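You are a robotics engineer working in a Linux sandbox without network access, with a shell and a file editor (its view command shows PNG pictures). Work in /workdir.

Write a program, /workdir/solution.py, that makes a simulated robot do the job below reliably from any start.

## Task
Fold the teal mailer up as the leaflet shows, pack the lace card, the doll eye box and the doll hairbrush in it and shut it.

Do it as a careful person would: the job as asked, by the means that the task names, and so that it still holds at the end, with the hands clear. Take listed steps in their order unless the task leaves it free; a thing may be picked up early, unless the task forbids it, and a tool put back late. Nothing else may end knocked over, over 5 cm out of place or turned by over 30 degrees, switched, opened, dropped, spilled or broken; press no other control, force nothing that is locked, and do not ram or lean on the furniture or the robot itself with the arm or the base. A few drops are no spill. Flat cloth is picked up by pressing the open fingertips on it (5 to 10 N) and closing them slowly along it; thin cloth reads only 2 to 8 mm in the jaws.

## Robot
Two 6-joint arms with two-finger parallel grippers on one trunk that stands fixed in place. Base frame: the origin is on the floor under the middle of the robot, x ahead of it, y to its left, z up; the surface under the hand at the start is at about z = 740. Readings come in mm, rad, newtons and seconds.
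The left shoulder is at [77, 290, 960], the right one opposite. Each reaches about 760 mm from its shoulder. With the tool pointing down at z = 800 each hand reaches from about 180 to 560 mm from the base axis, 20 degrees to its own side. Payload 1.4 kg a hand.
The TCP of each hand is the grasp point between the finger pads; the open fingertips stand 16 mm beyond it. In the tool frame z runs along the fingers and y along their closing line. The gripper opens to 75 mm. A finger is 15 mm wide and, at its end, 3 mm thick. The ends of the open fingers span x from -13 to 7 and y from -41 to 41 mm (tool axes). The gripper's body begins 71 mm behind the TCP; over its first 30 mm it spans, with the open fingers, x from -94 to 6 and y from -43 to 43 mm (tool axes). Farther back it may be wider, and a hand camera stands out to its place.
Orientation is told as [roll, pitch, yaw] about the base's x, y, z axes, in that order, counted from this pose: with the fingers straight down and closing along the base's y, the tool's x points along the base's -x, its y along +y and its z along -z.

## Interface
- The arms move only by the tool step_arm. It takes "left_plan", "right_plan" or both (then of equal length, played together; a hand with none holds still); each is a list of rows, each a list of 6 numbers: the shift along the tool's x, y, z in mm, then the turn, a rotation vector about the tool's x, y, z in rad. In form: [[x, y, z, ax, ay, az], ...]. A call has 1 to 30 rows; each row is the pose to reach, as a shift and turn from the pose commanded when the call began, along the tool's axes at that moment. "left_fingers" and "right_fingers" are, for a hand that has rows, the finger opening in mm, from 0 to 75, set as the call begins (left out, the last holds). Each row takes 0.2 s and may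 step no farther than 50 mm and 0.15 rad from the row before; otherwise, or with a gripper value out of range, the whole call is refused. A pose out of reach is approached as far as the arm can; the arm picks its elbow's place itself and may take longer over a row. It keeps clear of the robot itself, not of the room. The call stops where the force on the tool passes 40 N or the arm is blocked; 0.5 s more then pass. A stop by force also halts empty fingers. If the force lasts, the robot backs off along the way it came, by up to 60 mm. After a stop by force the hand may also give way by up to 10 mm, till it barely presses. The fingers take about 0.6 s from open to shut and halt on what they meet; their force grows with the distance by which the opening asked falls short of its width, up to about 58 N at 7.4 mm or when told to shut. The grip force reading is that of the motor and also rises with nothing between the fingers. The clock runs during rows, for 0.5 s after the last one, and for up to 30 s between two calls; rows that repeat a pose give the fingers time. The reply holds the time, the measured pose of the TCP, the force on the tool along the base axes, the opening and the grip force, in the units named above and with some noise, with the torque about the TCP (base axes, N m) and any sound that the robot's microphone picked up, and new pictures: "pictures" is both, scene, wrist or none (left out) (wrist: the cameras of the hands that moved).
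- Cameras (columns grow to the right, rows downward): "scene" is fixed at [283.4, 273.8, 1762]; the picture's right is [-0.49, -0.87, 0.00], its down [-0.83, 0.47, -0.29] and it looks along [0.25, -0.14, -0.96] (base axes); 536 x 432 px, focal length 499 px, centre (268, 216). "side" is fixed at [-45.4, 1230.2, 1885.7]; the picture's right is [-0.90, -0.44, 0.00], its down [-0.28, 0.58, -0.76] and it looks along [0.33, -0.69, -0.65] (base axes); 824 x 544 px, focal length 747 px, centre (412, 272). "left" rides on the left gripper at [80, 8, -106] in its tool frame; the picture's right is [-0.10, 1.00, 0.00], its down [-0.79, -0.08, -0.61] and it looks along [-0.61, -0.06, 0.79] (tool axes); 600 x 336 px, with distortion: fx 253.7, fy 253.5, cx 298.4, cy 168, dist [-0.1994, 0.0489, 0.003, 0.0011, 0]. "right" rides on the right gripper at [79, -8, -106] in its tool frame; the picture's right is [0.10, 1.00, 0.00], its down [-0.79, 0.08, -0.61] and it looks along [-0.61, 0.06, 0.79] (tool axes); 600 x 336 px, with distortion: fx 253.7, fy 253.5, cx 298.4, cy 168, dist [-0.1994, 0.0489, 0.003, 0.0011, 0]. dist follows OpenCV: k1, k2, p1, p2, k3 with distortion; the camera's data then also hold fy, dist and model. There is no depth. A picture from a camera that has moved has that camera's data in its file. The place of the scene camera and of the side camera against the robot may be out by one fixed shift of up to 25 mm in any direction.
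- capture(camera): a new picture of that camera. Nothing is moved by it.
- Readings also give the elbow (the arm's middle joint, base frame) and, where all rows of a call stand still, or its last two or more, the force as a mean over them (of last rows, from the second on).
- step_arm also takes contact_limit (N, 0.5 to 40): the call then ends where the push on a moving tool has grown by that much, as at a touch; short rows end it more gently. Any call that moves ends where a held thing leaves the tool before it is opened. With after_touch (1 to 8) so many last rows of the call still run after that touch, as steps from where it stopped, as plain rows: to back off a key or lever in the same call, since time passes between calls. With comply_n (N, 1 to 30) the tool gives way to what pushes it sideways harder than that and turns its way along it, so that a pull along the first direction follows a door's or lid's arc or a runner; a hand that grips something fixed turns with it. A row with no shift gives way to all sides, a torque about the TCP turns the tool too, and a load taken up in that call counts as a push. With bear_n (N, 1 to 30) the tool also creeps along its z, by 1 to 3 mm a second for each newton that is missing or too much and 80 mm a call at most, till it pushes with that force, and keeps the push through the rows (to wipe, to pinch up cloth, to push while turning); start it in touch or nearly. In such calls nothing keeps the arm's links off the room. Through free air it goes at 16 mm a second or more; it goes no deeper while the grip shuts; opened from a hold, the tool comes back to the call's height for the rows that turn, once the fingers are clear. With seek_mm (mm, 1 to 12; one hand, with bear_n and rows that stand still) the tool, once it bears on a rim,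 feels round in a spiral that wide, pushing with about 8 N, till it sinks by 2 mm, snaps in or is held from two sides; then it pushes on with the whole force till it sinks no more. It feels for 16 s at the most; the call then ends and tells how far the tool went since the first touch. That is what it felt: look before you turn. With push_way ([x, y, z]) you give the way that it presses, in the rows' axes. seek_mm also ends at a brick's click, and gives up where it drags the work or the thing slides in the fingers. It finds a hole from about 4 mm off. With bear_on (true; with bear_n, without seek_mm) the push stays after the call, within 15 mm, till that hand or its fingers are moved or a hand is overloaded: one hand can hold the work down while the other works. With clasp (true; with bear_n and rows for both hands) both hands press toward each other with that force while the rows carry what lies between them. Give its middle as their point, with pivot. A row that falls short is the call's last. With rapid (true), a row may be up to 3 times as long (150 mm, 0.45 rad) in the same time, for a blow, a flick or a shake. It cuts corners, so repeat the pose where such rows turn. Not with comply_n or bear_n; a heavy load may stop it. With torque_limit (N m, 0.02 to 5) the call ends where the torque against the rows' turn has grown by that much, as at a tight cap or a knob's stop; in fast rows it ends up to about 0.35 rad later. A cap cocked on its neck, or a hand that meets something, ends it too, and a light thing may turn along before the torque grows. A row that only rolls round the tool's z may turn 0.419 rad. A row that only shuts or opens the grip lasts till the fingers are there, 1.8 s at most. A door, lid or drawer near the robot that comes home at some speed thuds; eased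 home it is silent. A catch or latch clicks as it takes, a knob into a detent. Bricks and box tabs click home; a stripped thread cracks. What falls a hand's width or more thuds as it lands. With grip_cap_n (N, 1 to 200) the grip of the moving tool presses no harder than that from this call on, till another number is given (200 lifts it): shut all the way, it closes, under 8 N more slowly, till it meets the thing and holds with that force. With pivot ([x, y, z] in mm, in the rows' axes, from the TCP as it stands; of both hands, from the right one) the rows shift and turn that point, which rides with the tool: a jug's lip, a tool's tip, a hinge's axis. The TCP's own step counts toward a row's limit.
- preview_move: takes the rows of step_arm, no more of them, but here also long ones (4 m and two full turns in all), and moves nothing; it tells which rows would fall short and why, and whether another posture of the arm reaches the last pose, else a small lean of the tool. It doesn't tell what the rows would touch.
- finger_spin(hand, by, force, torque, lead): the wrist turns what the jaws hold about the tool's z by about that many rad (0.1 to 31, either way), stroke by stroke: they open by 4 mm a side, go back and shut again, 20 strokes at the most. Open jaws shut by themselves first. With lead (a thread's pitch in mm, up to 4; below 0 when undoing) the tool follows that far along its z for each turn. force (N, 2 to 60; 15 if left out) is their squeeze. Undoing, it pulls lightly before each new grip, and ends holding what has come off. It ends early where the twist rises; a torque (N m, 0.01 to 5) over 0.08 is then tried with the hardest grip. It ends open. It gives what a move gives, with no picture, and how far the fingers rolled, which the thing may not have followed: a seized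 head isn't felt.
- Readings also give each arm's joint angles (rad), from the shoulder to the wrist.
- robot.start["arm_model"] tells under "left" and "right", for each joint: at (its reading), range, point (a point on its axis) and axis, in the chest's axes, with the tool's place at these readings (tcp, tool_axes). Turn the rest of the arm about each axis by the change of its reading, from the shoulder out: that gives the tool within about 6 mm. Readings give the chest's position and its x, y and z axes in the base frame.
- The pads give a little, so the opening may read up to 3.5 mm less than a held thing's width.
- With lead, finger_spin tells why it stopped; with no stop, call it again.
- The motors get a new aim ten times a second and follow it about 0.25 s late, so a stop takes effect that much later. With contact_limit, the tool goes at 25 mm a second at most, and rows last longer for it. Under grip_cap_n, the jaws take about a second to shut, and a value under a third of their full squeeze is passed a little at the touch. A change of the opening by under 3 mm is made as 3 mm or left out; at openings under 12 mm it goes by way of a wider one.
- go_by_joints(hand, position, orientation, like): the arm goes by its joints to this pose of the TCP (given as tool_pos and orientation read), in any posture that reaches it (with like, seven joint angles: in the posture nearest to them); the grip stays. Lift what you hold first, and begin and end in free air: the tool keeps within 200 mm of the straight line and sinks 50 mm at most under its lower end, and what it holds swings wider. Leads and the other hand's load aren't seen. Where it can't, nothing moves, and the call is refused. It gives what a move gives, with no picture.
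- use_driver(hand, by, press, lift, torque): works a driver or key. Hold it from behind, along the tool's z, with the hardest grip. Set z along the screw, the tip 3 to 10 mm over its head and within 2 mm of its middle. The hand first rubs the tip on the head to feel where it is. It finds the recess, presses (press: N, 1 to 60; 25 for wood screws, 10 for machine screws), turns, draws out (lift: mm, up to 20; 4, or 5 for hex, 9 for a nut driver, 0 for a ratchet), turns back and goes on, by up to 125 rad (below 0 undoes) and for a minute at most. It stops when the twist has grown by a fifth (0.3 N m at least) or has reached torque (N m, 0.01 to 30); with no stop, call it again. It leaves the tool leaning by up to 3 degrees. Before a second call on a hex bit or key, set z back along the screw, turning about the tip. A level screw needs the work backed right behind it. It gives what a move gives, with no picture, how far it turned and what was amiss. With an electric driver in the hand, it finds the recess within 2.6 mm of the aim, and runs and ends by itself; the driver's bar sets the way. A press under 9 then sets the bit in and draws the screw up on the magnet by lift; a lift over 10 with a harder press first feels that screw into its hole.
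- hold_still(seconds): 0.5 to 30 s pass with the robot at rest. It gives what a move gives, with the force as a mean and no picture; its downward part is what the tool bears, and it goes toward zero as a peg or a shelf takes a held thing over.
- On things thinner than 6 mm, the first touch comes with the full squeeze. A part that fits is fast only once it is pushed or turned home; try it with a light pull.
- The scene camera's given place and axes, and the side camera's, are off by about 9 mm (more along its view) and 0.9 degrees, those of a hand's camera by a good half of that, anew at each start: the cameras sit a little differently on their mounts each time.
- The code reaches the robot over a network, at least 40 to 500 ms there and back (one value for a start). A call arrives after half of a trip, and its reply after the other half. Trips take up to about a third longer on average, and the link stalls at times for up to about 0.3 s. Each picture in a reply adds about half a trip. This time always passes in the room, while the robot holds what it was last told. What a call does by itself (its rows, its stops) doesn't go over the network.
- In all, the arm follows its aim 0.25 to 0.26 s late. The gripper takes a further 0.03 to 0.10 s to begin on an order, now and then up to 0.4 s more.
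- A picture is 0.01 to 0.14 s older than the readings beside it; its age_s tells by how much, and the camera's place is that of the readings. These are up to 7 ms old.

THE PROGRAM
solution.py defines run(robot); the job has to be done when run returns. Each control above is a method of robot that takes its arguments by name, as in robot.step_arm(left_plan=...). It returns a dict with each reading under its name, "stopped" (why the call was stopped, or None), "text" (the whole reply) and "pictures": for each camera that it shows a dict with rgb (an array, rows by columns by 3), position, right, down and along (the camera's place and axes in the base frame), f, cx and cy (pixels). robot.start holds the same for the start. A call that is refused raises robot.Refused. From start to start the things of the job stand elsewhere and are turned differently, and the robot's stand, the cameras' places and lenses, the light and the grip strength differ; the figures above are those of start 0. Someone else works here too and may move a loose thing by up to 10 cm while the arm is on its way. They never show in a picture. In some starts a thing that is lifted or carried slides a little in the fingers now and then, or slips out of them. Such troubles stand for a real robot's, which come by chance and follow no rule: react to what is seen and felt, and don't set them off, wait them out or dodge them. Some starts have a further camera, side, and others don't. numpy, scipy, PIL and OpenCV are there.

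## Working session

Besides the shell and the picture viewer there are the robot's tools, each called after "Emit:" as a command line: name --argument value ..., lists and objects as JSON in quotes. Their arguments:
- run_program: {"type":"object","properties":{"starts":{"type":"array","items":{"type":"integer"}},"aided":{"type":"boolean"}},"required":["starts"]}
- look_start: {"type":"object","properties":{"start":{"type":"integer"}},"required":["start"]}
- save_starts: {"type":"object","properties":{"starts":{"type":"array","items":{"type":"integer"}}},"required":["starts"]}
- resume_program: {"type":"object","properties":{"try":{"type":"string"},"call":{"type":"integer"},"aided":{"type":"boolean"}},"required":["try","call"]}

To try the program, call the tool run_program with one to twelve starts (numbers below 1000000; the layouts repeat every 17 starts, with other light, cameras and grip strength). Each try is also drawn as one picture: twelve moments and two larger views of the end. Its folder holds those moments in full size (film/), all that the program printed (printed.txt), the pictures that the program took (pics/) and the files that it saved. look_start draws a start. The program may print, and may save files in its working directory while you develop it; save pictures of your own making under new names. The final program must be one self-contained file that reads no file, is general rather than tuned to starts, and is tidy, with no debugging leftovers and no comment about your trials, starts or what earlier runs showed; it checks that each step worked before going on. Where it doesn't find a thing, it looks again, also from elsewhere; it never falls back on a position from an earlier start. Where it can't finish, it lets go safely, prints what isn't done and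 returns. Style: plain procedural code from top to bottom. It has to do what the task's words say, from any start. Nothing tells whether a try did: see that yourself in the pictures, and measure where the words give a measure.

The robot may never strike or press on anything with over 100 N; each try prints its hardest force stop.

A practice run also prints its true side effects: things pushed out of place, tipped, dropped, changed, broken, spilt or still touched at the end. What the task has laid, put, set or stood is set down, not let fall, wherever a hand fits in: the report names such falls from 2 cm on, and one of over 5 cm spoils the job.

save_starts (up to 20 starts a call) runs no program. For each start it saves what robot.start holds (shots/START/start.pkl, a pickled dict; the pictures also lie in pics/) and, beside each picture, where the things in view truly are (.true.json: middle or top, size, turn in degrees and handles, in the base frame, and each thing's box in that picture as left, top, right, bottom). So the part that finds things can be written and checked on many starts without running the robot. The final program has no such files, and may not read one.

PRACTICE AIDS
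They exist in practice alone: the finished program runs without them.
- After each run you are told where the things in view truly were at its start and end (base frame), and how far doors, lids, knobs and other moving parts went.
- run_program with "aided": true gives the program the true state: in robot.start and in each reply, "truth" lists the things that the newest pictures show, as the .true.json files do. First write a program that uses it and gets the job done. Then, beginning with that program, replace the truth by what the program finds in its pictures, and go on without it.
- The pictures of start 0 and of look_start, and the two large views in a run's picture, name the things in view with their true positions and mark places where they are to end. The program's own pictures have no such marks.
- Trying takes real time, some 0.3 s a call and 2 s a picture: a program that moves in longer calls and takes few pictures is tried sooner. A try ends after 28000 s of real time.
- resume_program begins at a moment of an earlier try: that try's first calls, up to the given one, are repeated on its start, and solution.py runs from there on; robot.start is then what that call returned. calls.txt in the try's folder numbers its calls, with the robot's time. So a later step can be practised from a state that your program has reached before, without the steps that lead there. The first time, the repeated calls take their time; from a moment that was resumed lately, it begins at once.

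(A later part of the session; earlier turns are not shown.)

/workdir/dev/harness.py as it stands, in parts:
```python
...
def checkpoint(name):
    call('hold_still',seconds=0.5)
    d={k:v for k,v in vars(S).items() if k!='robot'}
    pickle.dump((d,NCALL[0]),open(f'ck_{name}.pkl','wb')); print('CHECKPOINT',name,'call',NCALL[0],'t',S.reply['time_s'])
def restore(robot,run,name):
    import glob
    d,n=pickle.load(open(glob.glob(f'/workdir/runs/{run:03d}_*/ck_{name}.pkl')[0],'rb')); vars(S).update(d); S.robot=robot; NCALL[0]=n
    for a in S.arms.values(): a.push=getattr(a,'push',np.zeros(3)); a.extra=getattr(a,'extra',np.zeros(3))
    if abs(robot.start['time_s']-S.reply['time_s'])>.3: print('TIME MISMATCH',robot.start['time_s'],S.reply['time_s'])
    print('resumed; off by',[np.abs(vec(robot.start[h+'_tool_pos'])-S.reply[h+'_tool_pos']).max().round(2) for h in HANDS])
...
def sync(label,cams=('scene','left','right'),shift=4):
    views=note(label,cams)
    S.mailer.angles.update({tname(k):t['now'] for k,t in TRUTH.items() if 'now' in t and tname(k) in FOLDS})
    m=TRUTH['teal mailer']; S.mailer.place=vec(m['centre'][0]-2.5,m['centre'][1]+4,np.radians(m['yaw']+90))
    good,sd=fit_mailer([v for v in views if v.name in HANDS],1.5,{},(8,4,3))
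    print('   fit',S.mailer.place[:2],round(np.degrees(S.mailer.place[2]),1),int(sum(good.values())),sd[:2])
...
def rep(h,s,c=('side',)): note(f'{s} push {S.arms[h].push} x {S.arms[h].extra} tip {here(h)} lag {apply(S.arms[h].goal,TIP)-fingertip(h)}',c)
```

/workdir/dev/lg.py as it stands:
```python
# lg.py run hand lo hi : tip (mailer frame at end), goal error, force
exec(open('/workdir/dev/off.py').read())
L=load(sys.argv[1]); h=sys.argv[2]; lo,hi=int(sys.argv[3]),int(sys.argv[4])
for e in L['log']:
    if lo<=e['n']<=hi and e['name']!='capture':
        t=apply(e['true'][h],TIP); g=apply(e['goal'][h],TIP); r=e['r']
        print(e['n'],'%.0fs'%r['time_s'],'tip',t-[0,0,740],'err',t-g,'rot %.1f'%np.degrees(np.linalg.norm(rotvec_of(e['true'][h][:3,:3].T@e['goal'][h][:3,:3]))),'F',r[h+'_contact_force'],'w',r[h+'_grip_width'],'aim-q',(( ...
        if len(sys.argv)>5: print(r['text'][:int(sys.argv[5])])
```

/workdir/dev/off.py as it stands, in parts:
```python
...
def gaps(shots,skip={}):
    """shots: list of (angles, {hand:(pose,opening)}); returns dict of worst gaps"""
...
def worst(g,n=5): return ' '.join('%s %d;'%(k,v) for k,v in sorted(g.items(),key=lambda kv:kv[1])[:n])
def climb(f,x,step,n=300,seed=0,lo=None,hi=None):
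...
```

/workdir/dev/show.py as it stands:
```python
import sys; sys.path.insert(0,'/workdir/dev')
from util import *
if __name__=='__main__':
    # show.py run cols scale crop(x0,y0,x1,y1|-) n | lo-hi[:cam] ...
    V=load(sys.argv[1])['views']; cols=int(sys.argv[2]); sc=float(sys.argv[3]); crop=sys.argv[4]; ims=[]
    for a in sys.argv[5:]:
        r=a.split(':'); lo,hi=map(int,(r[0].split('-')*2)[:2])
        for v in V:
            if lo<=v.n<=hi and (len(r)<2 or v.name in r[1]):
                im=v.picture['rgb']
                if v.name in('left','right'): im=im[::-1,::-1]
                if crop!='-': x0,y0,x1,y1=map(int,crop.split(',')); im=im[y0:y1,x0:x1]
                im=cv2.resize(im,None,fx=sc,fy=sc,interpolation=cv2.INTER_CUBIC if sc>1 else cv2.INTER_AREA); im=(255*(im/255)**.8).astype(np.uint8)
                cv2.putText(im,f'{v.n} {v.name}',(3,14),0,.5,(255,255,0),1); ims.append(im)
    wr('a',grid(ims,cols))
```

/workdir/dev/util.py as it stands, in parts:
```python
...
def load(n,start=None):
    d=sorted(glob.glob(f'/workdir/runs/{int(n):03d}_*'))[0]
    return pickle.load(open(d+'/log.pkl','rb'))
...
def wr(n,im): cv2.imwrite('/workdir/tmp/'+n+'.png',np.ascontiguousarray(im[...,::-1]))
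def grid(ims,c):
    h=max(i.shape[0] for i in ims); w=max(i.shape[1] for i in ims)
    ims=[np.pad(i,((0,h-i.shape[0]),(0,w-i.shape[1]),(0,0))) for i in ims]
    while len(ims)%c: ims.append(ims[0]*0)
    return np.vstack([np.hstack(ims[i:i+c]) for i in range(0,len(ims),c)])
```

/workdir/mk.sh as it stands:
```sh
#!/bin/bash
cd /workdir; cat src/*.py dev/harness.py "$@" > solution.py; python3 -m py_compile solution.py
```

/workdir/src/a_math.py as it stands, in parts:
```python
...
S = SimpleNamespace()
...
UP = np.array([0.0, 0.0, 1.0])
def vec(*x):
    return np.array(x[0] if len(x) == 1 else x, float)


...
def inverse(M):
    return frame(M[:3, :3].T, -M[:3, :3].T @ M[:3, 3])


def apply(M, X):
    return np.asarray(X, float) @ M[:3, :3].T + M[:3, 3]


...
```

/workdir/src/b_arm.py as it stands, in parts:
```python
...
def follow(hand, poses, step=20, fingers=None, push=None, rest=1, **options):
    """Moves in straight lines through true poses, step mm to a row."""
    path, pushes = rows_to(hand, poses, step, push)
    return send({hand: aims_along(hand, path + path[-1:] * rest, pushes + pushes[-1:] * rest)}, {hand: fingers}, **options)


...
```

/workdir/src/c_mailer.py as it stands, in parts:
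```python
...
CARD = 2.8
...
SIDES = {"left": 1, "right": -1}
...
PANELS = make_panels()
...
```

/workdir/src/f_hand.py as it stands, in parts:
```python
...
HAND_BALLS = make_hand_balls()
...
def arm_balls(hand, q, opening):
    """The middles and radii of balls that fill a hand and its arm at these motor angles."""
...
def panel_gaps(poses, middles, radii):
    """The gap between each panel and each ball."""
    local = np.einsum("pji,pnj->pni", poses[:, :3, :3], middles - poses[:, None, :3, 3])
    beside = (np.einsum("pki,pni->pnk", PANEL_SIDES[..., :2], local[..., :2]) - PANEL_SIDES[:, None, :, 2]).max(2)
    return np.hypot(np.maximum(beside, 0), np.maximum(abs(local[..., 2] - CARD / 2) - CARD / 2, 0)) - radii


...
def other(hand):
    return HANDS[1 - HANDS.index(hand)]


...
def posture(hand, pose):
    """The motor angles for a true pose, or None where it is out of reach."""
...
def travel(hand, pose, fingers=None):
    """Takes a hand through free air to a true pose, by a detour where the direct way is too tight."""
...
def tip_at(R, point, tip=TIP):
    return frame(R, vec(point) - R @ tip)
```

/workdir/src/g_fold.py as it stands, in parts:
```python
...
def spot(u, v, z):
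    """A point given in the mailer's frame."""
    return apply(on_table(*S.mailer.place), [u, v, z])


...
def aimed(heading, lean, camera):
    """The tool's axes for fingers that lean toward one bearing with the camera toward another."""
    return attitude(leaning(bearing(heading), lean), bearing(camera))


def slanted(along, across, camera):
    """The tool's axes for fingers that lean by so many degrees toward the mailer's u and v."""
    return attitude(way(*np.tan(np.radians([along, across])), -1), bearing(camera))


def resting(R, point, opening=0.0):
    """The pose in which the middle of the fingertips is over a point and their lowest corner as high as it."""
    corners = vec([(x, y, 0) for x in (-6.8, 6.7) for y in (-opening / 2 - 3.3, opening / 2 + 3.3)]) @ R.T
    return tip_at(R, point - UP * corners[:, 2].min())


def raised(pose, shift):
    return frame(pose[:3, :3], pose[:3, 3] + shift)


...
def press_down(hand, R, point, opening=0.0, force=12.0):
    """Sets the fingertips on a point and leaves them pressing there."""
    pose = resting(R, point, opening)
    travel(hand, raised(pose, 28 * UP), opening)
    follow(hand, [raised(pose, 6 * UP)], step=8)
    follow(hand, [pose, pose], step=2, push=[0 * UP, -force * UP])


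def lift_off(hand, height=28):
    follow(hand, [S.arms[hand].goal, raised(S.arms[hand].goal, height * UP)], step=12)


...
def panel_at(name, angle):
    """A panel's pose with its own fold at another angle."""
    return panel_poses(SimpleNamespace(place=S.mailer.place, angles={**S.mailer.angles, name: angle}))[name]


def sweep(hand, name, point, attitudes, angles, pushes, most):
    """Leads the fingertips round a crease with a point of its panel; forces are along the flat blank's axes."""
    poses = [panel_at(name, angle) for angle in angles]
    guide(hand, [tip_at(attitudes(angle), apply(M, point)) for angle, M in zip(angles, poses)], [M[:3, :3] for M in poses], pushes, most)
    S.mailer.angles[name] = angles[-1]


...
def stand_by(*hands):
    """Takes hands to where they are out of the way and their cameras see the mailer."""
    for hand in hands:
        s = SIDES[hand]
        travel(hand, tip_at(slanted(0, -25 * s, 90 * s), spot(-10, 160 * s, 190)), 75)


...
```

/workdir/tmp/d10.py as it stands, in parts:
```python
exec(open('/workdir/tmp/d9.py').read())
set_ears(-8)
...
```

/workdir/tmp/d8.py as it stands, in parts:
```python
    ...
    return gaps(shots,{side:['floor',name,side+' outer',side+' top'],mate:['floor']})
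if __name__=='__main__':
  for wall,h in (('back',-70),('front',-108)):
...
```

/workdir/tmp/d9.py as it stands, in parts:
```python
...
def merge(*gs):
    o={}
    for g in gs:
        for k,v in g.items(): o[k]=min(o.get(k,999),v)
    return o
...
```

View /workdir/tmp/a.png

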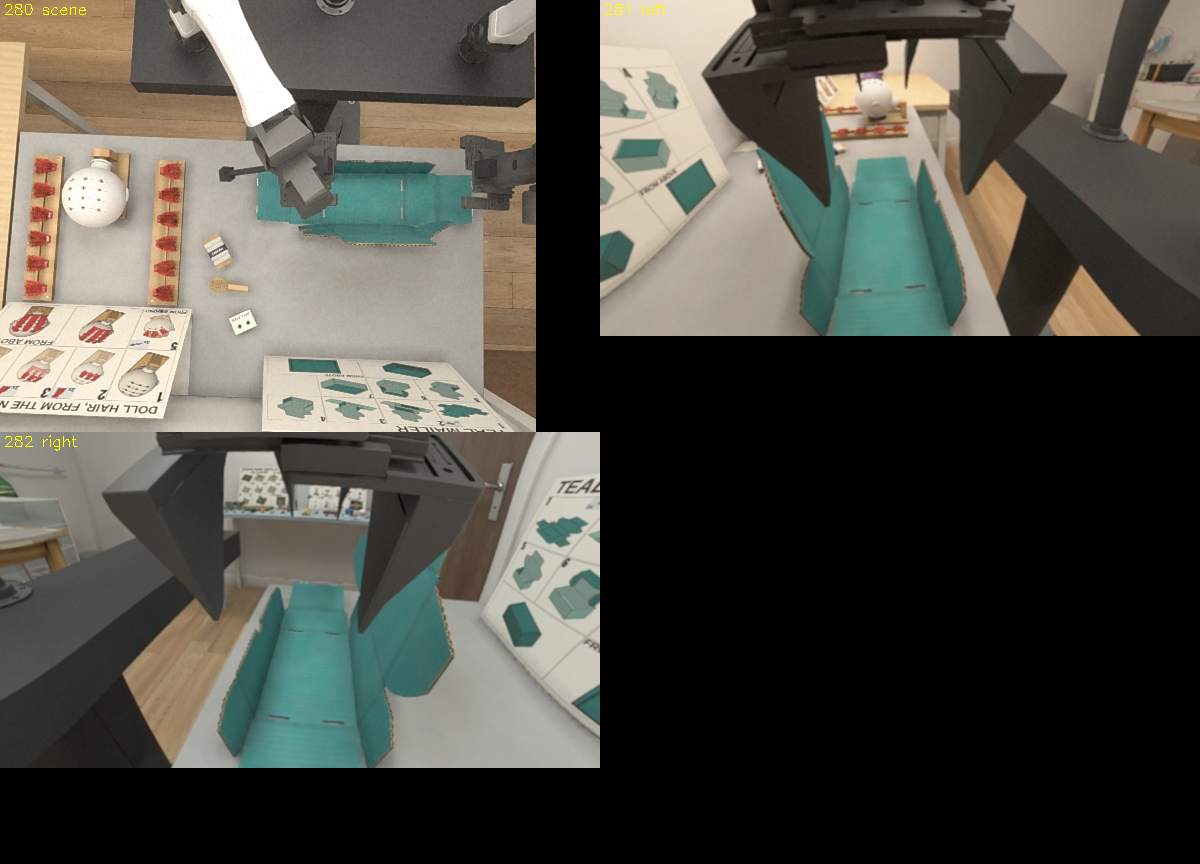

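```bash
cd /workdir
cat >> src/i_sides.py <<'EOF'


def hold_floor(hand):
    """Presses the floor down, out of the way of the other hand at work on its own side."""
    if hand == "left":
        press_down(hand, aimed(-40, 17, 171), spot(-19, 27, CARD))
    else:
        press_down(hand, aimed(45, 20, 194), spot(-8, -29, CARD))


def fold_ear(side, wall):
    s, name = SIDES[side], f"{side} {wall} ear"
    first, last = vec([(-70, 29, 94), (-104, 28, 84)] if wall == "front" else [(-98, 44, 188), (-33, 48, 250)])
    point = (76.5 if wall == "back" else -76.5, s * 136.5, -4)

    def attitude_at(angle):
        return aimed(*(first + (last - first) * np.clip(angle / 165, 0, 1)) * (s, 1, s))

    def pose_at(angle):
        return tip_at(attitude_at(angle), apply(panel_at(name, angle), point))

    travel(side, pose_at(-32), 0)
    angles = (-10, 10, 30, 50, 70, 90, 110, 128, 144, 156, 165)
    sweep(side, name, point, attitude_at, angles, [(0, 0, np.interp(a, (0, 100, 165), (0.3, 1, 2.4))) for a in angles], (1, 1, 1.5))
    rep(side,name,('scene','side'))
    follow(side, [pose_at(a) for a in (150, 130, 110, 90, 70)], step=12)
    S.mailer.angles[name] = 88
EOF
cat > dev/e11.py <<'EOF'
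def main(robot):
    restore(robot,32,'front')
    hold_floor('left'); rep('left','holder')
    fold_ear('right','front'); fold_ear('right','back'); lift_off('left'); stand_by('right','left'); sync('right ears'); checkpoint('rears')
    hold_floor('right'); rep('right','holder')
    fold_ear('left','front'); fold_ear('left','back'); lift_off('right'); stand_by('left','right'); sync('left ears'); checkpoint('ears')
EOF
./mk.sh dev/e11.py
```

```text
(no output)
```

Emit:
resume_program --try "032_start5" --call 283 --aided true

```text
start 5: the program ran to its end; ended at 592 s after 86 calls; force stops 0; side effects: none; picture: runs/033_start5/film.png
truly, at the start (base frame, mm): teal mailer middle [386.0, 19.0, 741.0], turned -92.0 degrees; lace card middle [515.0, -240.0, 748.0], turned 31.0 degrees; teal mailer inside top [390.0, 19.0, 743.0], turned -92.0 degrees; doll eye box middle [673.0, -175.0, 748.0], turned -64.0 degrees; doll hairbrush middle [595.0, -211.0, 748.0], turned -94.0 degrees; teal mailer front wall middle [288.0, 23.0, 741.0], turned to 0.0 degrees (shut 90.0, open 0.0); teal mailer left front ear middle [293.0, 145.0, 741.0], turned to -0.0 degrees (shut 90.0, open 0.0); teal mailer right front ear middle [285.0, -100.0, 741.0], turned to -0.0 degrees (shut 90.0, open 0.0); teal mailer left outer wall middle [391.0, 154.0, 741.0], turned to 0.0 degrees (shut 90.0, open 0.0); teal mailer right outer wall middle [381.0, -116.0, 741.0], turned to -0.0 degrees (shut 90.0, open 0.0); teal mailer left wall top middle [392.0, 194.0, 741.0], turned to 0.0 degrees (shut 90.0, open 0.0); pinned hair strip middle [335.0, -358.0, 756.0], turned 180.0 degrees; teal mailer back wall middle [484.0, 15.0, 741.0], turned to -0.0 degrees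 (shut 90.0, open 0.0); pinned hair strip middle [335.0, -646.0, 756.0], turned 0.0 degrees; teal mailer right wall top middle [379.0, -156.0, 741.0], turned to 0.0 degrees (shut 90.0, open 0.0); teal mailer left inner wall middle [393.0, 233.0, 741.0], turned to 0.0 degrees (shut 90.0, open 0.0)
truly, at the end (base frame, mm): teal mailer middle [386.0, 109.0, 741.0], turned -81.0 degrees; lace card middle [515.0, -240.0, 748.0], turned 31.0 degrees; teal mailer inside top [390.0, 110.0, 743.0], turned -81.0 degrees; doll eye box middle [673.0, -175.0, 748.0], turned -64.0 degrees; doll hairbrush middle [595.0, -211.0, 748.0], turned -94.0 degrees; teal mailer left lid wing middle [473.0, 236.0, 868.0], turned to 27.0 degrees (shut 90.0, open 0.0); teal mailer right lid wing middle [521.0, 15.0, 862.0], turned to 0.0 degrees (shut 90.0, open 0.0); teal mailer left back ear middle [421.0, 213.0, 785.0], turned to 86.0 degrees (shut 90.0, open 0.0); teal mailer left front ear middle [289.0, 217.0, 772.0], turned to -1.5 degrees (shut 90.0, open 0.0); teal mailer right front ear middle [329.0, -25.0, 772.0], turned to -0.8 degrees (shut 90.0, open 0.0); teal mailer left inner wall middle [352.0, 318.0, 755.0], turned to 21.7 degrees (shut 90.0, open 0.0); teal mailer right inner wall middle [421.0, -101.0, 752.0], turned to 15.9 degrees (shut 90.0, open 0.0); teal mailer left wall top middle [358.0, 281.0, 742.0], turned to -0.3 degrees (shut 90.0, open 0.0); teal mailer right back ear middle [485.0, 1.0, 772.0], turned to -7.1 degrees (shut 90.0, open 0.0); teal mailer left outer wall middle [364.0, 242.0, 742.0], turned to 0.0 degrees (shut 90.0, open 0.0); teal mailer right wall top middle [415.0, -64.0, 742.0], turned to 0.3 degrees (shut 90.0, open 0.0)
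truly, parts that move: teal mailer front wall turns from 90 (shut) to 0 (open) degrees: 0 at the start, 0 to 143.7 on the way, 62.4 at the end; teal mailer left front ear turns from 90 (shut) to 0 (open) degrees: -0 at the start, -13.7 to 1.4 on the way, -1.5 at the end; teal mailer right front ear turns from 90 (shut) to 0 (open) degrees: -0 at the start, -19.2 to 14 on the way, -0.8 at the end; teal mailer left outer wall turns from 90 (shut) to 0 (open) degrees: 0 at the start, -0.1 to 0.3 on the way, 0 at the end; teal mailer right outer wall turns from 90 (shut) to 0 (open) degrees: -0 at the start, -0.4 to 0.2 on the way, 0 at the end; teal mailer left wall top turns from 90 (shut) to 0 (open) degrees: 0 at the start, -0.7 to 3.6 on the way, -0.3 at the end; teal mailer back wall turns from 90 (shut) to 0 (open) degrees: -0 at the start, -0.1 to 146 on the way, 65.1 at the end; teal mailer right wall top turns from 90 (shut) to 0 (open) degrees: 0 at the start, -1.8 to 2.5 on the way, 0.3 at the end
resumed; off by [np.float64(0.2), np.float64(0.1)]
holder push [ -0.  -0. -12.] x [0. 0. 0.] tip [-21.6  30.2   3.2] lag [ 2.6 -3.1  1.7] [287] [379.0, 94.0, 741.0] 1 t0 back=78 front=79 LBear=-7 Lwing=27 RFear=-6 F [ 1  1 14] [-4 -1 -2]
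right front ear push [-3.3  1.9 -1.6] x [ 1.  -1.   1.5] tip [ -50.5 -102.5   24.9] lag [ 0.9 47.2 -5.8] [301] [388.0, 112.0, 741.0] 9 t0 back=75 front=98 LBear=-7 RBear=-7 RFear=2 Rinner=16 F [ 0  2 18] [  3 -17  12]
right back ear push [ 0.9  0.3 -0.1] x [ 0.  -0.2 -1.5] tip [ 52.6 -56.4  21.4] lag [-3.6  1.  -1.9] [317] [388.0, 112.0, 741.0] 9 t0 back=75 front=78 LBear=-7 RBear=-7 Rinner=16 F [ 0  2 16] [-2 -3  2]
right ears [325] [388.0, 103.0, 741.0] 9 t0 LBear=-7 Linner=22 Lwing=27 Rinner=16 F [-1  0  0] [-4 -2 -1]
   fit [384.7 106.6] 9.3 366 [0.5 0.5]
CHECKPOINT rears call 326 t 523.3
holder push [ -0.  -0. -12.] x [0. 0. 0.] tip [-11.5 -30.6   1.9] lag [3.2 2.1 3.4] [330] [388.0, 103.0, 741.0] 9 t0 back=75 front=76 Lwing=27 RBear=-7 F [-2 -1  0] [ 0  0 15]
left front ear push [-0.9 -0.5  0.4] x [-0.9  0.2 -1.5] tip [-57.2  56.6  17.3] lag [7.8 0.  2.5] [344] [388.0, 103.0, 741.0] 9 t0 back=75 front=62 LBear=-7 Linner=22 RBear=-7 F [-3  0  2] [-1  0 15]
left back ear push [ 2.6 -0.7 -0.8] x [-0.1  0.5 -0.4] tip [56.  56.  21.8] lag [-5.9 -1.6 -1.7] [360] [388.0, 103.0, 741.0] 9 t0 back=66 front=62 LBear=167 Lwing=27 RBear=-7 F [-3  1  3] [ 1 -1 14]
left ears [368] [386.0, 109.0, 741.0] 9 t0 LBear=86 Linner=22 Lwing=27 RBear=-7 Rinner=16 F [3 1 0] [-1  0 -2]
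   fit [383.  112.4] 9.4 371 [0.5 0.5]
CHECKPOINT ears call 369 t 591.6
real 60 cpu 2
```

```bash
cd /workdir && python3 dev/lg.py 33 right 288 318 | cut -c1-170; python3 dev/show.py 33 2 1.6 - 300 316 343 359 >/dev/null; python3 - <<'EOF'
import sys; sys.path.insert(0,'/workdir/dev')
from util import *
V=load(33)['views']; ims=[]
for v in V:
    if v.n in (300,301,316,317,343,344):
        im=v.picture['rgb']; im=im[100:300,220:500] if v.name=='scene' else im[150:400,230:580]
        im=cv2.resize(im,(560,400),interpolation=cv2.INTER_CUBIC); cv2.putText(im,f'{v.n} {v.name}',(3,14),0,.5,(255,255,0),1); ims.append(im)
wr('a',grid(ims,2))
EOF
```

```text
288 466s tip [285.5 -33.4   9.5] err [-2.4 -2.1 -1.7] rot 0.6 F [0.1, 0.4, 1.2] w 0.0 aim-q [ -5  14   7 -13  -7  -6] 
289 468s tip [299.8 -37.   11.8] err [-2.2  1.6 -2. ] rot 0.6 F [-3.4, -1.5, 1.3] w 0.0 aim-q [-10   6  -9   4   1 -11] 
290 468s tip [314.9 -39.9  14.5] err [-1.5  0.3 -2. ] rot 0.6 F [-4.9, -1.9, -0.1] w 0.0 aim-q [ -8   4 -11  -4   3  -5] 
291 470s tip [324.3 -39.   15.9] err [-6.1 -2.4 -3.3] rot 1.2 F [-4.9, -2.3, 0.2] w 0.0 aim-q [ -9   6 -24 -21   5 -10] 
292 470s tip [323.8 -39.4  16.6] err [-18.6 -11.   -4.9] rot 4.1 F [-8.1, -5.7, 2.6] w 0.0 aim-q [ -9  13 -40 -88   7 -18] 
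293 472s tip [342.7 -23.8  21.5] err [-8.2 -7.3 -1.6] rot 1.9 F [-7.6, -6.6, 2.6] w 0.0 aim-q [ -1  13 -38 -83  -7 -12] 
294 472s tip [339.4 -11.5  22.2] err [-15.5  -9.2  -1.8] rot 3.6 F [-8.1, -9.1, 3.8] w 0.0 aim-q [   8   18  -32 -107  -13  -10] 
295 474s tip [336.1 -11.8  23.2] err [-17.7 -24.1  -0.6] rot 6.1 F [-5.3, -13.9, 6.8] w 0.0 aim-q [  31   37  -42 -129  -40   -7] 
296 475s tip [334.1 -12.   24.3] err [-14.6 -36.5   1.4] rot 8.0 F [-2.9, -17.2, 9.8] w 0.0 aim-q [  56   44  -33 -152  -67    2] 
297 476s tip [332.4 -11.6  25. ] err [ -8.9 -45.1   3.4] rot 9.6 F [-0.5, -18.9, 12.4] w 0.0 aim-q [  70   53  -26 -146 -108   -6] 
298 477s tip [328.3  -6.8  25.1] err [ -5.9 -45.6   4.9] rot 9.9 F [0.6, -20.3, 12.6] w 0.0 aim-q [  73   52  -11 -136 -119   -5] 
299 477s tip [327.4  -5.6  24.9] err [ -0.9 -47.2   5.8] rot 9.8 F [3.4, -17.2, 12.4] w 0.0 aim-q [  81   58  -10 -131 -128  -18] 
302 481s tip [342.6 -16.4  21.9] err [-8.2  0.1 -1.3] rot 1.7 F [3.4, 3.4, -1.0] w 0.0 aim-q [ -7 -12   2 -18  30   5] 
303 487s tip [494.9 -62.1 106. ] err [ 25.5 -35.1  95.6] rot 1.5 F [-2.1, -0.8, 1.8] w 0.0 aim-q [  3  13  12 -12 -11  10] 
304 489s tip [468.6 -28.2   9.4] err [-0.8 -1.2 -1. ] rot 0.2 F [0.8, -0.7, 1.0] w 0.0 aim-q [ 5 17  3 -6  3  9] 
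305 490s tip [452.5 -35.2  11.5] err [-3.1 -0.2 -1.8] rot 0.5 F [7.2, 1.6, -3.2] w 0.0 aim-q [ -5 -14   5  -4 -10  -6] 
306 492s tip [439.9 -37.1  15.6] err [-1.6  0.1 -0.9] rot 0.2 F [5.5, 0.9, -2.2] w 0.0 aim-q [ -2 -16   7  -5   4   9] 
307 493s tip [425.8 -34.1  19.2] err [-1.6  0.2 -0.3] rot 0.7 F [2.7, 0.0, 0.2] w 0.0 aim-q [  5 -20  13 -13   9   9] 
308 494s tip [413.1 -26.1  23.3] err [-2.1  0.5  1.2] rot 0.4 F [6.6, 0.4, -3.4] w 0.0 aim-q [  4 -12   2  -4   6  10] 
309 495s tip [405.8 -14.8  25.3] err [-0.3  0.4  1.2] rot 0.4 F [5.3, 0.7, -2.5] w 0.0 aim-q [  5 -14   7 -10   8   7] 
310 496s tip [402.2  -0.7  24.9] err [ 0.7  0.5 -0.1] rot 0.4 F [2.4, 1.0, -2.8] w 0.0 aim-q [  6 -20  14 -16  13  12] 
311 497s tip [403.1  14.6  26.6] err [1.3 1.2 1.7] rot 0.6 F [3.9, 0.6, -2.5] w 0.0 aim-q [  4 -17   8  -7   7   5] 
312 498s tip [408.2  26.4  25.6] err [1.8 0.5 1.8] rot 0.7 F [0.9, -0.5, 1.4] w 0.0 aim-q [ 4 13  5 -7  5  4] 
313 499s tip [417.4  36.2  24. ] err [4.1 1.  1.8] rot 0.9 F [-1.0, -3.8, 3.8] w 0.0 aim-q [  3  10  -9 -12   3  11] 
314 500s tip [423.2  41.2  22.2] err [3.2 0.4 1.4] rot 0.8 F [-1.2, -1.0, -0.1] w 0.0 aim-q [  3  10 -11   6   3   8] 
315 501s tip [429.4  42.9  21.4] err [ 3.6 -1.   1.9] rot 0.8 F [-2.2, -3.0, 2.2] w 0.0 aim-q [  5  13 -13   3   8  10] 
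318 504s tip [405.1 -15.   22.6] err [-1.   0.2 -1.5] rot 0.3 F [-3.1, -1.0, 1.6] w 0.0 aim-q [-5 11 -9  7 -7 -3] 
```

View /workdir/tmp/a.png

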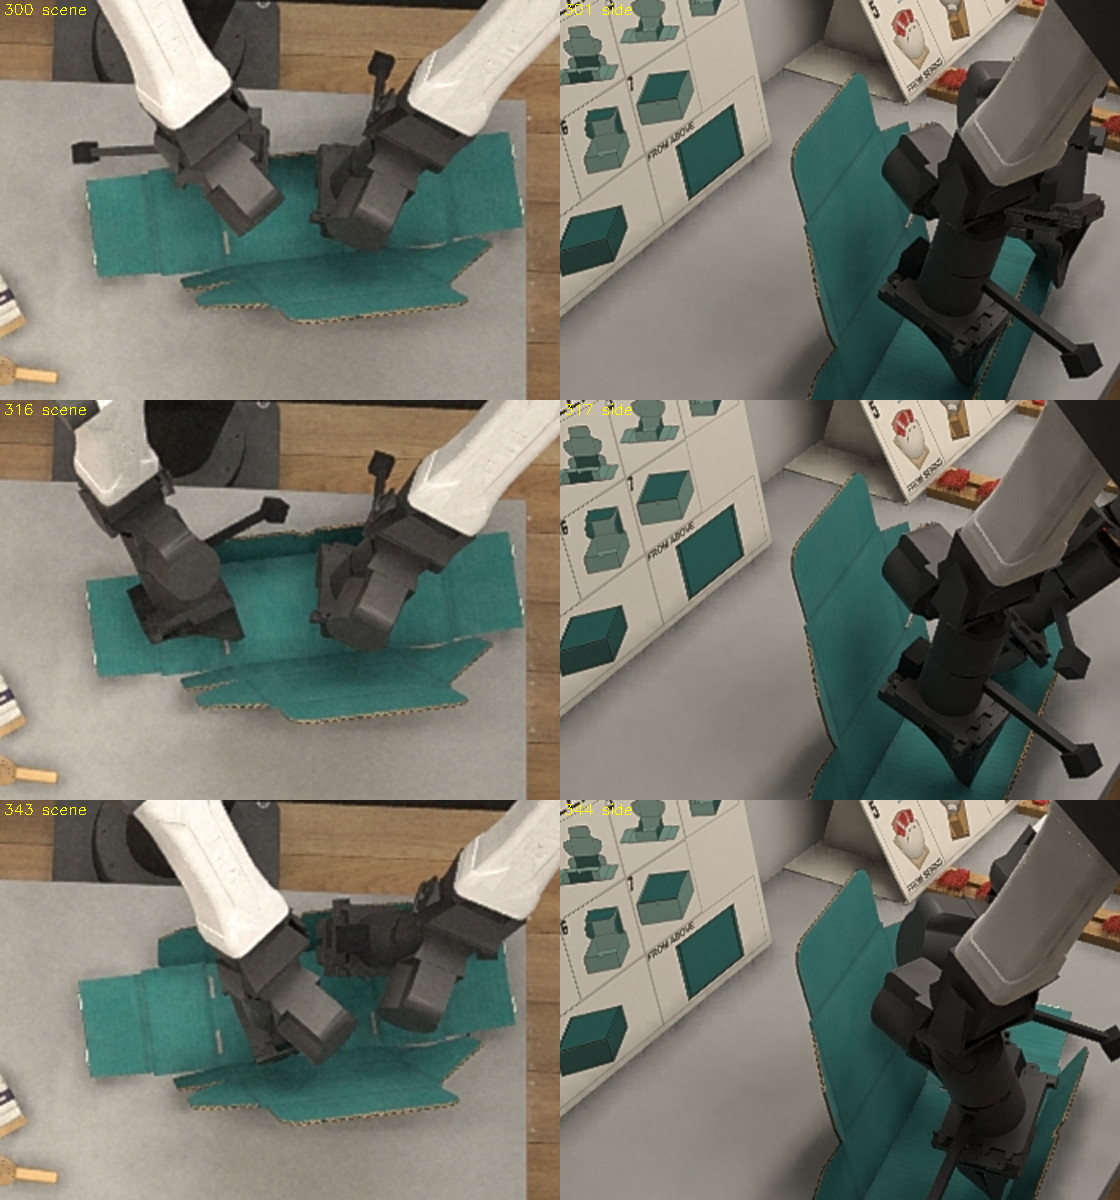

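```bash
cd /workdir && python3 dev/lg.py 33 left 330 361 | cut -c1-150; cat > tmp/d11.py <<'EOF'
exec(open('/workdir/tmp/d9.py').read())
# where does the hand first touch the ear?
for side,wall,x in (('left','front',(-70,29,94,-104,28,84)),('left','back',(-98,44,188,-33,48,250))):
  s=SIDES[side]; g=1 if wall=='back' else -1; name=f'{side} {wall} ear'; i=list(PANELS).index(name)
  for a in (-32,-10,10,30,50,70,90,110,128,144,165):
    h0,l0,c0,h1,l1,c1=x; t=np.clip(a/165,0,1); R=aimed(s*(h0+(h1-h0)*t),l0+(l1-l0)*t,s*(c0+(c1-c0)*t)); M=panel_at(name,a)
    pose=tip_at(R,apply(M,(g*76.5,s*136.5,-4))); m,r=arm_balls(side,posture(side,pose),0)
    for e in range(179,-40,-1):
        P=vec([panel_at(name,e)]*len(PANELS)); gp=panel_gaps(P,m,r)[i]
        if gp.min()<0: k=gp.argmin(); print(name,a,'touch at',e,apply(inverse(P[0]),m[k]),HAND_BALLS[k,:3] if k<len(HAND_BALLS) else k); break
EOF
python3 tmp/d11.py
```

```text
331 537s tip [293.8 218.5  16. ] err [19.6  1.   6.5] rot 4.3 F [0.0, 3.0, 6.0] w 0.0 aim-q [14 19 17 50 -8 19] 
332 538s tip [295.4 227.5  14.6] err [8.8 0.2 1.7] rot 1.4 F [-1.4, -1.1, 2.9] w 0.0 aim-q [ 0  5  0 17 -2  5] 
333 539s tip [298.5 232.1  15. ] err [-1.7  0.7 -1.4] rot 0.4 F [-4.9, -1.4, 1.6] w 0.0 aim-q [ -3  10 -12  13  -7  -3] 
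334 540s tip [314.9 230.7  19.2] err [ 0.4  0.2 -0.7] rot 0.2 F [-2.4, -0.7, 0.9] w 0.0 aim-q [ -3   9 -12  11  -7  -3] 
335 541s tip [329.2 223.6  23.1] err [ 1.6 -1.   0.2] rot 0.5 F [-3.0, 0.8, 0.9] w 0.0 aim-q [  4  10 -14  12  -7  -6] 
336 542s tip [339.5 214.4  25.3] err [ 1.4 -0.   0.4] rot 0.4 F [-2.8, -0.4, 1.2] w 0.0 aim-q [ 8  7 -6  1 -8  6] 
337 544s tip [344.9 199.5  26.1] err [ 0.3 -1.8  0.1] rot 0.8 F [-3.7, 1.0, 1.2] w 0.0 aim-q [  7   9 -14  12  -3   9] 
338 544s tip [346.5 184.7  27. ] err [ 0.2 -1.9  1.1] rot 0.9 F [-4.0, 1.1, 0.9] w 0.0 aim-q [  9  10 -10   4  -2  12] 
339 546s tip [341.1 171.6  25.2] err [-2.5 -2.1  0.5] rot 1.0 F [-2.6, 2.6, 2.2] w 0.0 aim-q [  7  12 -13   7  -2   8] 
340 546s tip [335.2 162.7  22.3] err [-2.8 -0.8 -0.7] rot 1.1 F [-3.3, 0.9, 2.3] w 0.0 aim-q [ 10   9 -10   7  -1   9] 
341 548s tip [330.2 156.   21.6] err [-2.  -1.1  0.4] rot 1.0 F [-3.6, 0.9, 1.4] w 0.0 aim-q [11 12 -8 10  0 11] 
342 548s tip [319.1 153.2  17.3] err [-7.8 -0.  -2.5] rot 1.4 F [-2.9, -0.4, 1.9] w 0.0 aim-q [ 6 12  2  3  2  5] 
345 551s tip [336.6 218.2  24.5] err [-1.5  3.8 -0.5] rot 0.2 F [1.4, -1.3, 0.4] w 0.0 aim-q [  3 -12   5 -12   8   1] 
346 558s tip [464.7 266.4  40.3] err [10.5 19.5 31.4] rot 2.2 F [-2.0, -0.2, 1.7] w 0.0 aim-q [  7  12  10 -12 -10  11] 
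347 559s tip [452.8 247.7   8.4] err [-1.5  0.7 -0.5] rot 0.2 F [-0.2, 0.4, 1.3] w 0.0 aim-q [  6  13  10 -13  -7  12] 
348 560s tip [438.1 253.6  10.6] err [-1.3  1.3 -2.1] rot 0.2 F [4.1, 2.2, -1.5] w 0.0 aim-q [ -1 -18   9  -1   7  -1] 
349 562s tip [426.4 252.3  14.6] err [ 1.2  0.4 -1.8] rot 0.2 F [5.8, 2.6, -2.9] w 0.0 aim-q [ -2 -20  14   4 -12   9] 
350 563s tip [417.4 247.9  18.8] err [ 5.3  1.5 -1.4] rot 1.4 F [5.0, 1.7, -2.7] w 0.0 aim-q [ -4 -18  20  18 -24  14] 
351 564s tip [402.9 238.6  23.3] err [ 1.3  2.  -0. ] rot 0.7 F [3.1, 3.0, -2.1] w 0.0 aim-q [ 14 -13   9  23 -12   8] 
352 565s tip [393.3 221.9  27.3] err [-1.7 -1.9  1.6] rot 1.0 F [2.3, 4.7, -4.4] w 0.0 aim-q [ 13 -15   6   8  -3   9] 
353 566s tip [391.9 207.3  28.2] err [-1.2 -2.   1.4] rot 1.1 F [1.9, 2.8, -0.8] w 0.0 aim-q [ 12 -20  11 -12   4  13] 
354 567s tip [397.7 194.2  29.3] err [ 1.6 -0.6  2.8] rot 0.8 F [1.2, 1.8, -1.5] w 0.0 aim-q [ 11 -15   8 -17   7  12] 
355 568s tip [403.  184.   25.2] err [ 0.3  0.6 -0.1] rot 0.3 F [0.8, 3.3, 1.7] w 0.0 aim-q [  7  13   2 -23   1   9] 
356 569s tip [413.3 177.6  24. ] err [2.1 2.1 0.6] rot 0.8 F [0.8, 1.3, 2.2] w 0.0 aim-q [  8  11   0 -24   7   9] 
357 570s tip [420.6 173.6  21.1] err [ 1.8  2.3 -0.5] rot 0.8 F [-0.5, 1.2, -0.3] w 0.0 aim-q [  8   2  -3 -11  15  12] 
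358 571s tip [430.9 170.9  21.8] err [5.9 1.6 1.7] rot 1.4 F [-2.6, 1.1, 3.4] w 0.0 aim-q [  6   1 -16  -9  14   7] 
361 574s tip [395.1 224.6  24.5] err [ 0.1  0.8 -1.1] rot 0.3 F [-2.0, -2.2, 1.6] w 0.0 aim-q [-2 10 -9  8 -9 -9] 
left front ear -32 touch at -16 [-114.   154.3   -3.9] [  2.5   5.5 -28. ]
left front ear -10 touch at 4 [-130.3  125.9   -5.3] [-33.5   5.5 -28. ]
left front ear 10 touch at 28 [-130.2  129.4   -5. ] [-33.5   5.5 -28. ]
left front ear 30 touch at 47 [-130.1  134.9   -3.2] [-33.5   5.5 -28. ]
left front ear 50 touch at 60 [-114.   138.8   -2.8] [-23.5   3.5 -15. ]
left front ear 70 touch at 78 [-113.8  142.6   -2.9] [-23.5   3.5 -15. ]
left front ear 90 touch at 96 [-114.7  138.8   -3.5] [-23.5  -3.5 -15. ]
left front ear 110 touch at 113 [-114.6  141.4   -2.8] [-23.5  -3.5 -15. ]
left front ear 128 touch at 129 [-81.  137.7  -1.4] [-5.8 -1.6 14. ]
left front ear 144 touch at 144 [-81.  138.7  -1.1] [-5.8 -1.6 14. ]
left front ear 165 touch at 164 [-81.  139.6  -1.4] [-5.8 -1.6 14. ]
left back ear -32 touch at -16 [100.8 149.3  -2.9] [  4.5  -3.5 -15. ]
left back ear -10 touch at -1 [100.8 153.7  -2.6] [  4.5  -3.5 -15. ]
left back ear 10 touch at 16 [ 78.4 137.4  -1.2] [ 6.3 -1.6 14. ]
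left back ear 30 touch at 35 [ 78.4 139.1  -1. ] [ 6.3 -1.6 14. ]
left back ear 50 touch at 54 [ 78.4 140.6  -1.1] [ 6.3 -1.6 14. ]
left back ear 70 touch at 73 [ 78.5 141.9  -1.5] [ 6.3 -1.6 14. ]
left back ear 90 touch at 91 [ 78.5 142.9  -1.3] [ 6.3 -1.6 14. ]
left back ear 110 touch at 109 [ 78.6 143.6  -1.2] [ 6.3 -1.6 14. ]
left back ear 128 touch at 125 [ 78.7 143.9  -0.9] [ 6.3 -1.6 14. ]
left back ear 144 touch at 140 [ 78.8 144.   -1.4] [ 6.3 -1.6 14. ]
left back ear 165 touch at 161 [ 78.8 131.6  -1.2] [-5.8 -1.6 14. ]
```

```bash
cd /workdir && cat > tmp/d12.py <<'EOF'
exec(open('/workdir/tmp/d9.py').read())
import multiprocessing as mp
KN=(-10,80,165)
def att(x,a,s):
    al,ac,c=[np.interp(a,KN,x[i::3]) for i in range(3)]
    return slanted(al,s*ac,s*c)
def ear2(x,side,wall,H=None,done={},r=12):
    s=SIDES[side]; mate=other(side); name=f'{side} {wall} ear'; shots=[]; g=1 if wall=='back' else -1; i=list(PANELS).index(name); o={}
    for a in (-45,-5,25,55,85,115,140,165):
        M=panel_at(name,a); pose=tip_at(att(x,a,s),apply(M,(g*(61.5+r),s*136.5,-4)))
        hands={side:(pose,0,M[:3,2]*2)}
        if H is not None: hands[mate]=(H,0,-12*UP)
        shots.append(({**done,name:max(a,-8)},hands))
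        m=apply(pose,HAND_BALLS[:,:3]); gp=panel_gaps(vec([panel_at(name,max(a,-8))]*len(PANELS)),m,HAND_BALLS[:,3])[i]
        k=HAND_BALLS[:,2]<0
        o['ear lead']=min(o.get('ear lead',99),4*(gp[k].min()))
    G=gaps(shots,{side:['floor',name,side+' outer',side+' top'],mate:['floor']})
    G[side+':'+wall]+=6
    return merge(G,o)
HOLD={'left':resting(aimed(-40,17,171),spot(-19,27,CARD)),'right':resting(aimed(45,20,194),spot(-8,-29,CARD))}
def job(a):
    wall,x0,seed=a
    done={} 
    f=lambda x: merge(ear2(x,'left',wall,HOLD['right'],{'right front ear':88,'right back ear':88,**({'left front ear':88} if wall=='back' else {})}),ear2(x,'right',wall,HOLD['left'],{'right front ear':88} if wall=='back' else {}))
    x,b=climb(f,x0,[8,8,20]*3,n=220,seed=seed,lo=[-55,-60,-400]*3,hi=[55,60,400]*3)
    return wall,x.round(),round(b,1),worst(f(x),7)
if __name__=='__main__':
    jobs=[('front',[30,-20,180, 10,-35,180, -10,-35,180],0),('front',[35,-10,270, 10,-35,230, -10,-35,180],1),('front',[30,-25,130, 10,-35,110, -8,-28,84],2),('front',[30,-25,200, 0,-35,130, -8,-28,84],3),
          ('back',[-8,-44,188, 20,-43,218, 43,-31,250],0),('back',[-12,-44,180, 15,-40,180, 35,-35,200],1)]
    with mp.Pool(2) as p:
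        for r in p.imap(job,jobs): print(*r,flush=True)
EOF
time python3 tmp/d12.py
```

```text
front [ 15. -60. 153. -12. -34. 230.   7. -44. 224.] -8.0 ear lead -5; right plat 0; left plat 0; left:left inner 3; right plat aim 5; left plat aim 8; right:right inner 9;
front [ 24. -23. 254.  34. -23. 265.  -5. -58. 120.] -3.8 ear lead 0; right lim 1; right lim aim 6; right plat 7; left plat 7; left lim 9; left:left wing 11;
front [ 30. -43. 130.  20. -52. 215.  -5. -26.  85.] -10.4 ear lead -10; left:left wing 4; right table 7; left table 7; mate 8; left lim 8; left:left front ear 9;
front [ 32. -55. 145.  20. -60. 126.  -1. -27. 116.] -6.3 ear lead -4; right plat 3; right table 5; left table 5; right plat aim 5; left plat 7; left:left wing 9;
back [-11. -49. 177.  20. -59. 183.  35. -44. 248.] -3.2 ear lead -2; left:left wing 8; left:left inner 10; left:left front ear 13; right:right front ear 13; right:right inner 15; right:back 16;
back [-20. -50. 116.  26. -56. 182.  39. -47. 240.] -3.4 ear lead -1; left lim 5; left lim aim 8; left:left inner 9; right:right inner 11; left:left wing 12; left:left front ear 12;
real	0m50.057s
user	1m35.738s
sys	0m0.104s
```

```bash
cd /workdir && cat > tmp/d12.py <<'EOF'
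exec(open('/workdir/tmp/d9.py').read())
import multiprocessing as mp
KN=(10,85,165)
def att(x,a,s):
    al,ac,c=[np.interp(a,KN,x[i::3]) for i in range(3)]
    return slanted(al,s*ac,s*c)
def ear2(x,side,wall,H=None,done={},r=12):
    s=SIDES[side]; mate=other(side); name=f'{side} {wall} ear'; shots=[]; g=1 if wall=='back' else -1; i=list(PANELS).index(name); o={}
    for a in (-40,0,25,55,85,115,145,165):
        M=panel_at(name,a); pose=tip_at(att(x,a,s),apply(M,(g*(61.5+r),s*136.5,-4)))
        hands={side:(pose,0,M[:3,2]*2)}
        if H is not None: hands[mate]=(H,0,-12*UP)
        shots.append(({**done,name:max(a,-8)},hands))
        m=apply(pose,HAND_BALLS[:,:3]); P=panel_at(name,max(a,-8)); gp=panel_gaps(vec([P]*len(PANELS)),m,HAND_BALLS[:,3])[i]
        k=abs(apply(inverse(P),m)[:,0])>61.5+35
        o['lead %d'%a]=2*gp[k].min()+(6 if a in (55,85,115) else 0)
    G=gaps(shots,{side:['floor',name,side+' outer',side+' top'],mate:['floor']})
    G[side+':'+wall]+=6
    return merge(G,o)
HOLD={'left':resting(aimed(-40,17,171),spot(-19,27,CARD)),'right':resting(aimed(45,20,194),spot(-8,-29,CARD))}
def job(a):
    side,wall,x0,seed=a
    done={} if side=='right' else {'right front ear':88,'right back ear':88}
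    if wall=='back': done[side+' front ear']=88
    f=lambda x: ear2(x,side,wall,HOLD[other(side)],done)
    x,b=climb(f,x0,[6,6,15]*3,n=400,seed=seed,lo=[-55,-60,-400]*3,hi=[55,60,400]*3)
    return side,wall,x.round(),round(b,1),worst(f(x),7)
if __name__=='__main__':
    jobs=[('left','front',[28,-20,262, 10,-25,240, -3,-20,200],0),('left','front',[36,-25,90, 15,-52,90, -4,-28,84],1),
          ('right','front',[30,-25,235, 10,-25,220, -3,-25,190],2),('right','front',[36,-25,70, 15,-30,20, -4,-28,84],3),('right','front',[36,-25,90, 15,-52,90, -4,-28,84],1),
          ('left','back',[-12,-44,188, 20,-43,218, 35,-31,250],0),('right','back',[-12,-44,188, 20,-43,218, 35,-31,240],1),('right','back',[-12,-44,150, 0,-35,180, 25,-45,180],1)]
    with mp.Pool(2) as p:
        for r in p.imap(job,jobs): print(*r,flush=True)
EOF
time python3 tmp/d12.py
```

```text
left front [ 25. -28. 262.  22. -24. 239.   2. -17. 192.] -1.2 lead 165 4; lead 145 4; left:left wing 6; lead 0 7; left lim 10; left:front 12; left:left front ear 13;
left front [ 22. -46.  85.  36. -44. 140.  -5. -33.  99.] 1.3 lead 0 6; left lim 8; lead 25 8; lead 145 12; left:left front ear 12; left lim aim 13; left plat 14;
right front [ 23. -33. 253.  27. -32. 239.  -8. -30. 190.] 0.7 lead 0 4; right plat 7; right lim 9; right:right inner 12; right:front 12; right:right front ear 12; right lim aim 13;
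right front [ 25. -42.  91.  17. -54.  46. -30. -40.  68.] 3.5 lead 0 7; right plat 11; lead 145 12; right plat aim 12; lead 25 14; right:right front ear 14; right:right inner 15;
right front [ 25. -41.  90.  30. -47. 130. -20. -38.  95.] 2.6 lead 0 7; lead 25 7; right plat 11; right plat aim 12; lead 55 13; right:right front ear 14; right table 15;
left back [ -8. -52. 186.  10. -44. 216.  37. -42. 252.] 5.8 left:left front ear 10; left:left wing 12; left:left inner 13; right:right front ear 16; left:back 16; left:left back ear 18; left table 20;
right back [-25. -54. 161.   9. -45. 211.  34. -42. 245.] 9.4 right:right front ear 14; right:right wing 15; right:back 16; right:right inner 20; right lim 22; right table 22; right:right back ear 23;
right back [-28. -58. 150.  19. -44. 209.  55. -60. 172.] 4.3 right:front 8; right:right front ear 9; right:right wing 12; right table 14; right:back 16; right:right outer 21; right lim 22;
real	1m4.993s
user	2m6.037s
sys	0m0.165s
```

```bash
cd /workdir && python3 - <<'EOF'
import re
s=open('src/i_sides.py').read()
i=s.index('def fold_ear')
s=s[:i]+'''EAR_SLANTS = {"front": vec([(25, -44, 88), (32, -46, 135), (-12, -36, 97)]), "back": vec([(-14, -52, 178), (10, -44, 214), (35, -42, 248)])}


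def fold_ear(side, wall):
    s, name = SIDES[side], f"{side} {wall} ear"
    point = (73.5 if wall == "back" else -73.5, s * 136.5, -4)

    def attitude_at(angle):
        return slanted(*[np.interp(angle, (10, 85, 165), column) for column in (EAR_SLANTS[wall] * (1, s, s)).T])

    def pose_at(angle):
        return tip_at(attitude_at(angle), apply(panel_at(name, angle), point) + UP * np.interp(angle, (-45, -10), (8, 0)))

    travel(side, raised(pose_at(-50), 22 * UP), 0)
    follow(side, [pose_at(-40), pose_at(-22)], step=8)
    angles = (-8, 4, 16, 30, 48, 68, 90, 110, 128, 144, 156, 165)
    sweep(side, name, point, attitude_at, angles[:4], [(0, 0, np.interp(a, (0, 100, 165), (0.6, 1, 2.4))) for a in angles[:4]], (1, 1, 2.5))
    rep(side,name,('scene','side'))
    sweep(side, name, point, attitude_at, angles[4:], [(0, 0, np.interp(a, (0, 100, 165), (0.6, 1, 2.4))) for a in angles[4:]], (1, 1, 2.5))
    rep(side,name,('scene','side'))
    follow(side, [pose_at(a) for a in (150, 130, 110, 90, 70)], step=12)
    S.mailer.angles[name] = 88
'''
open('src/i_sides.py','w').write(s)
EOF
./mk.sh dev/e11.py
```

```text
(no output)
```

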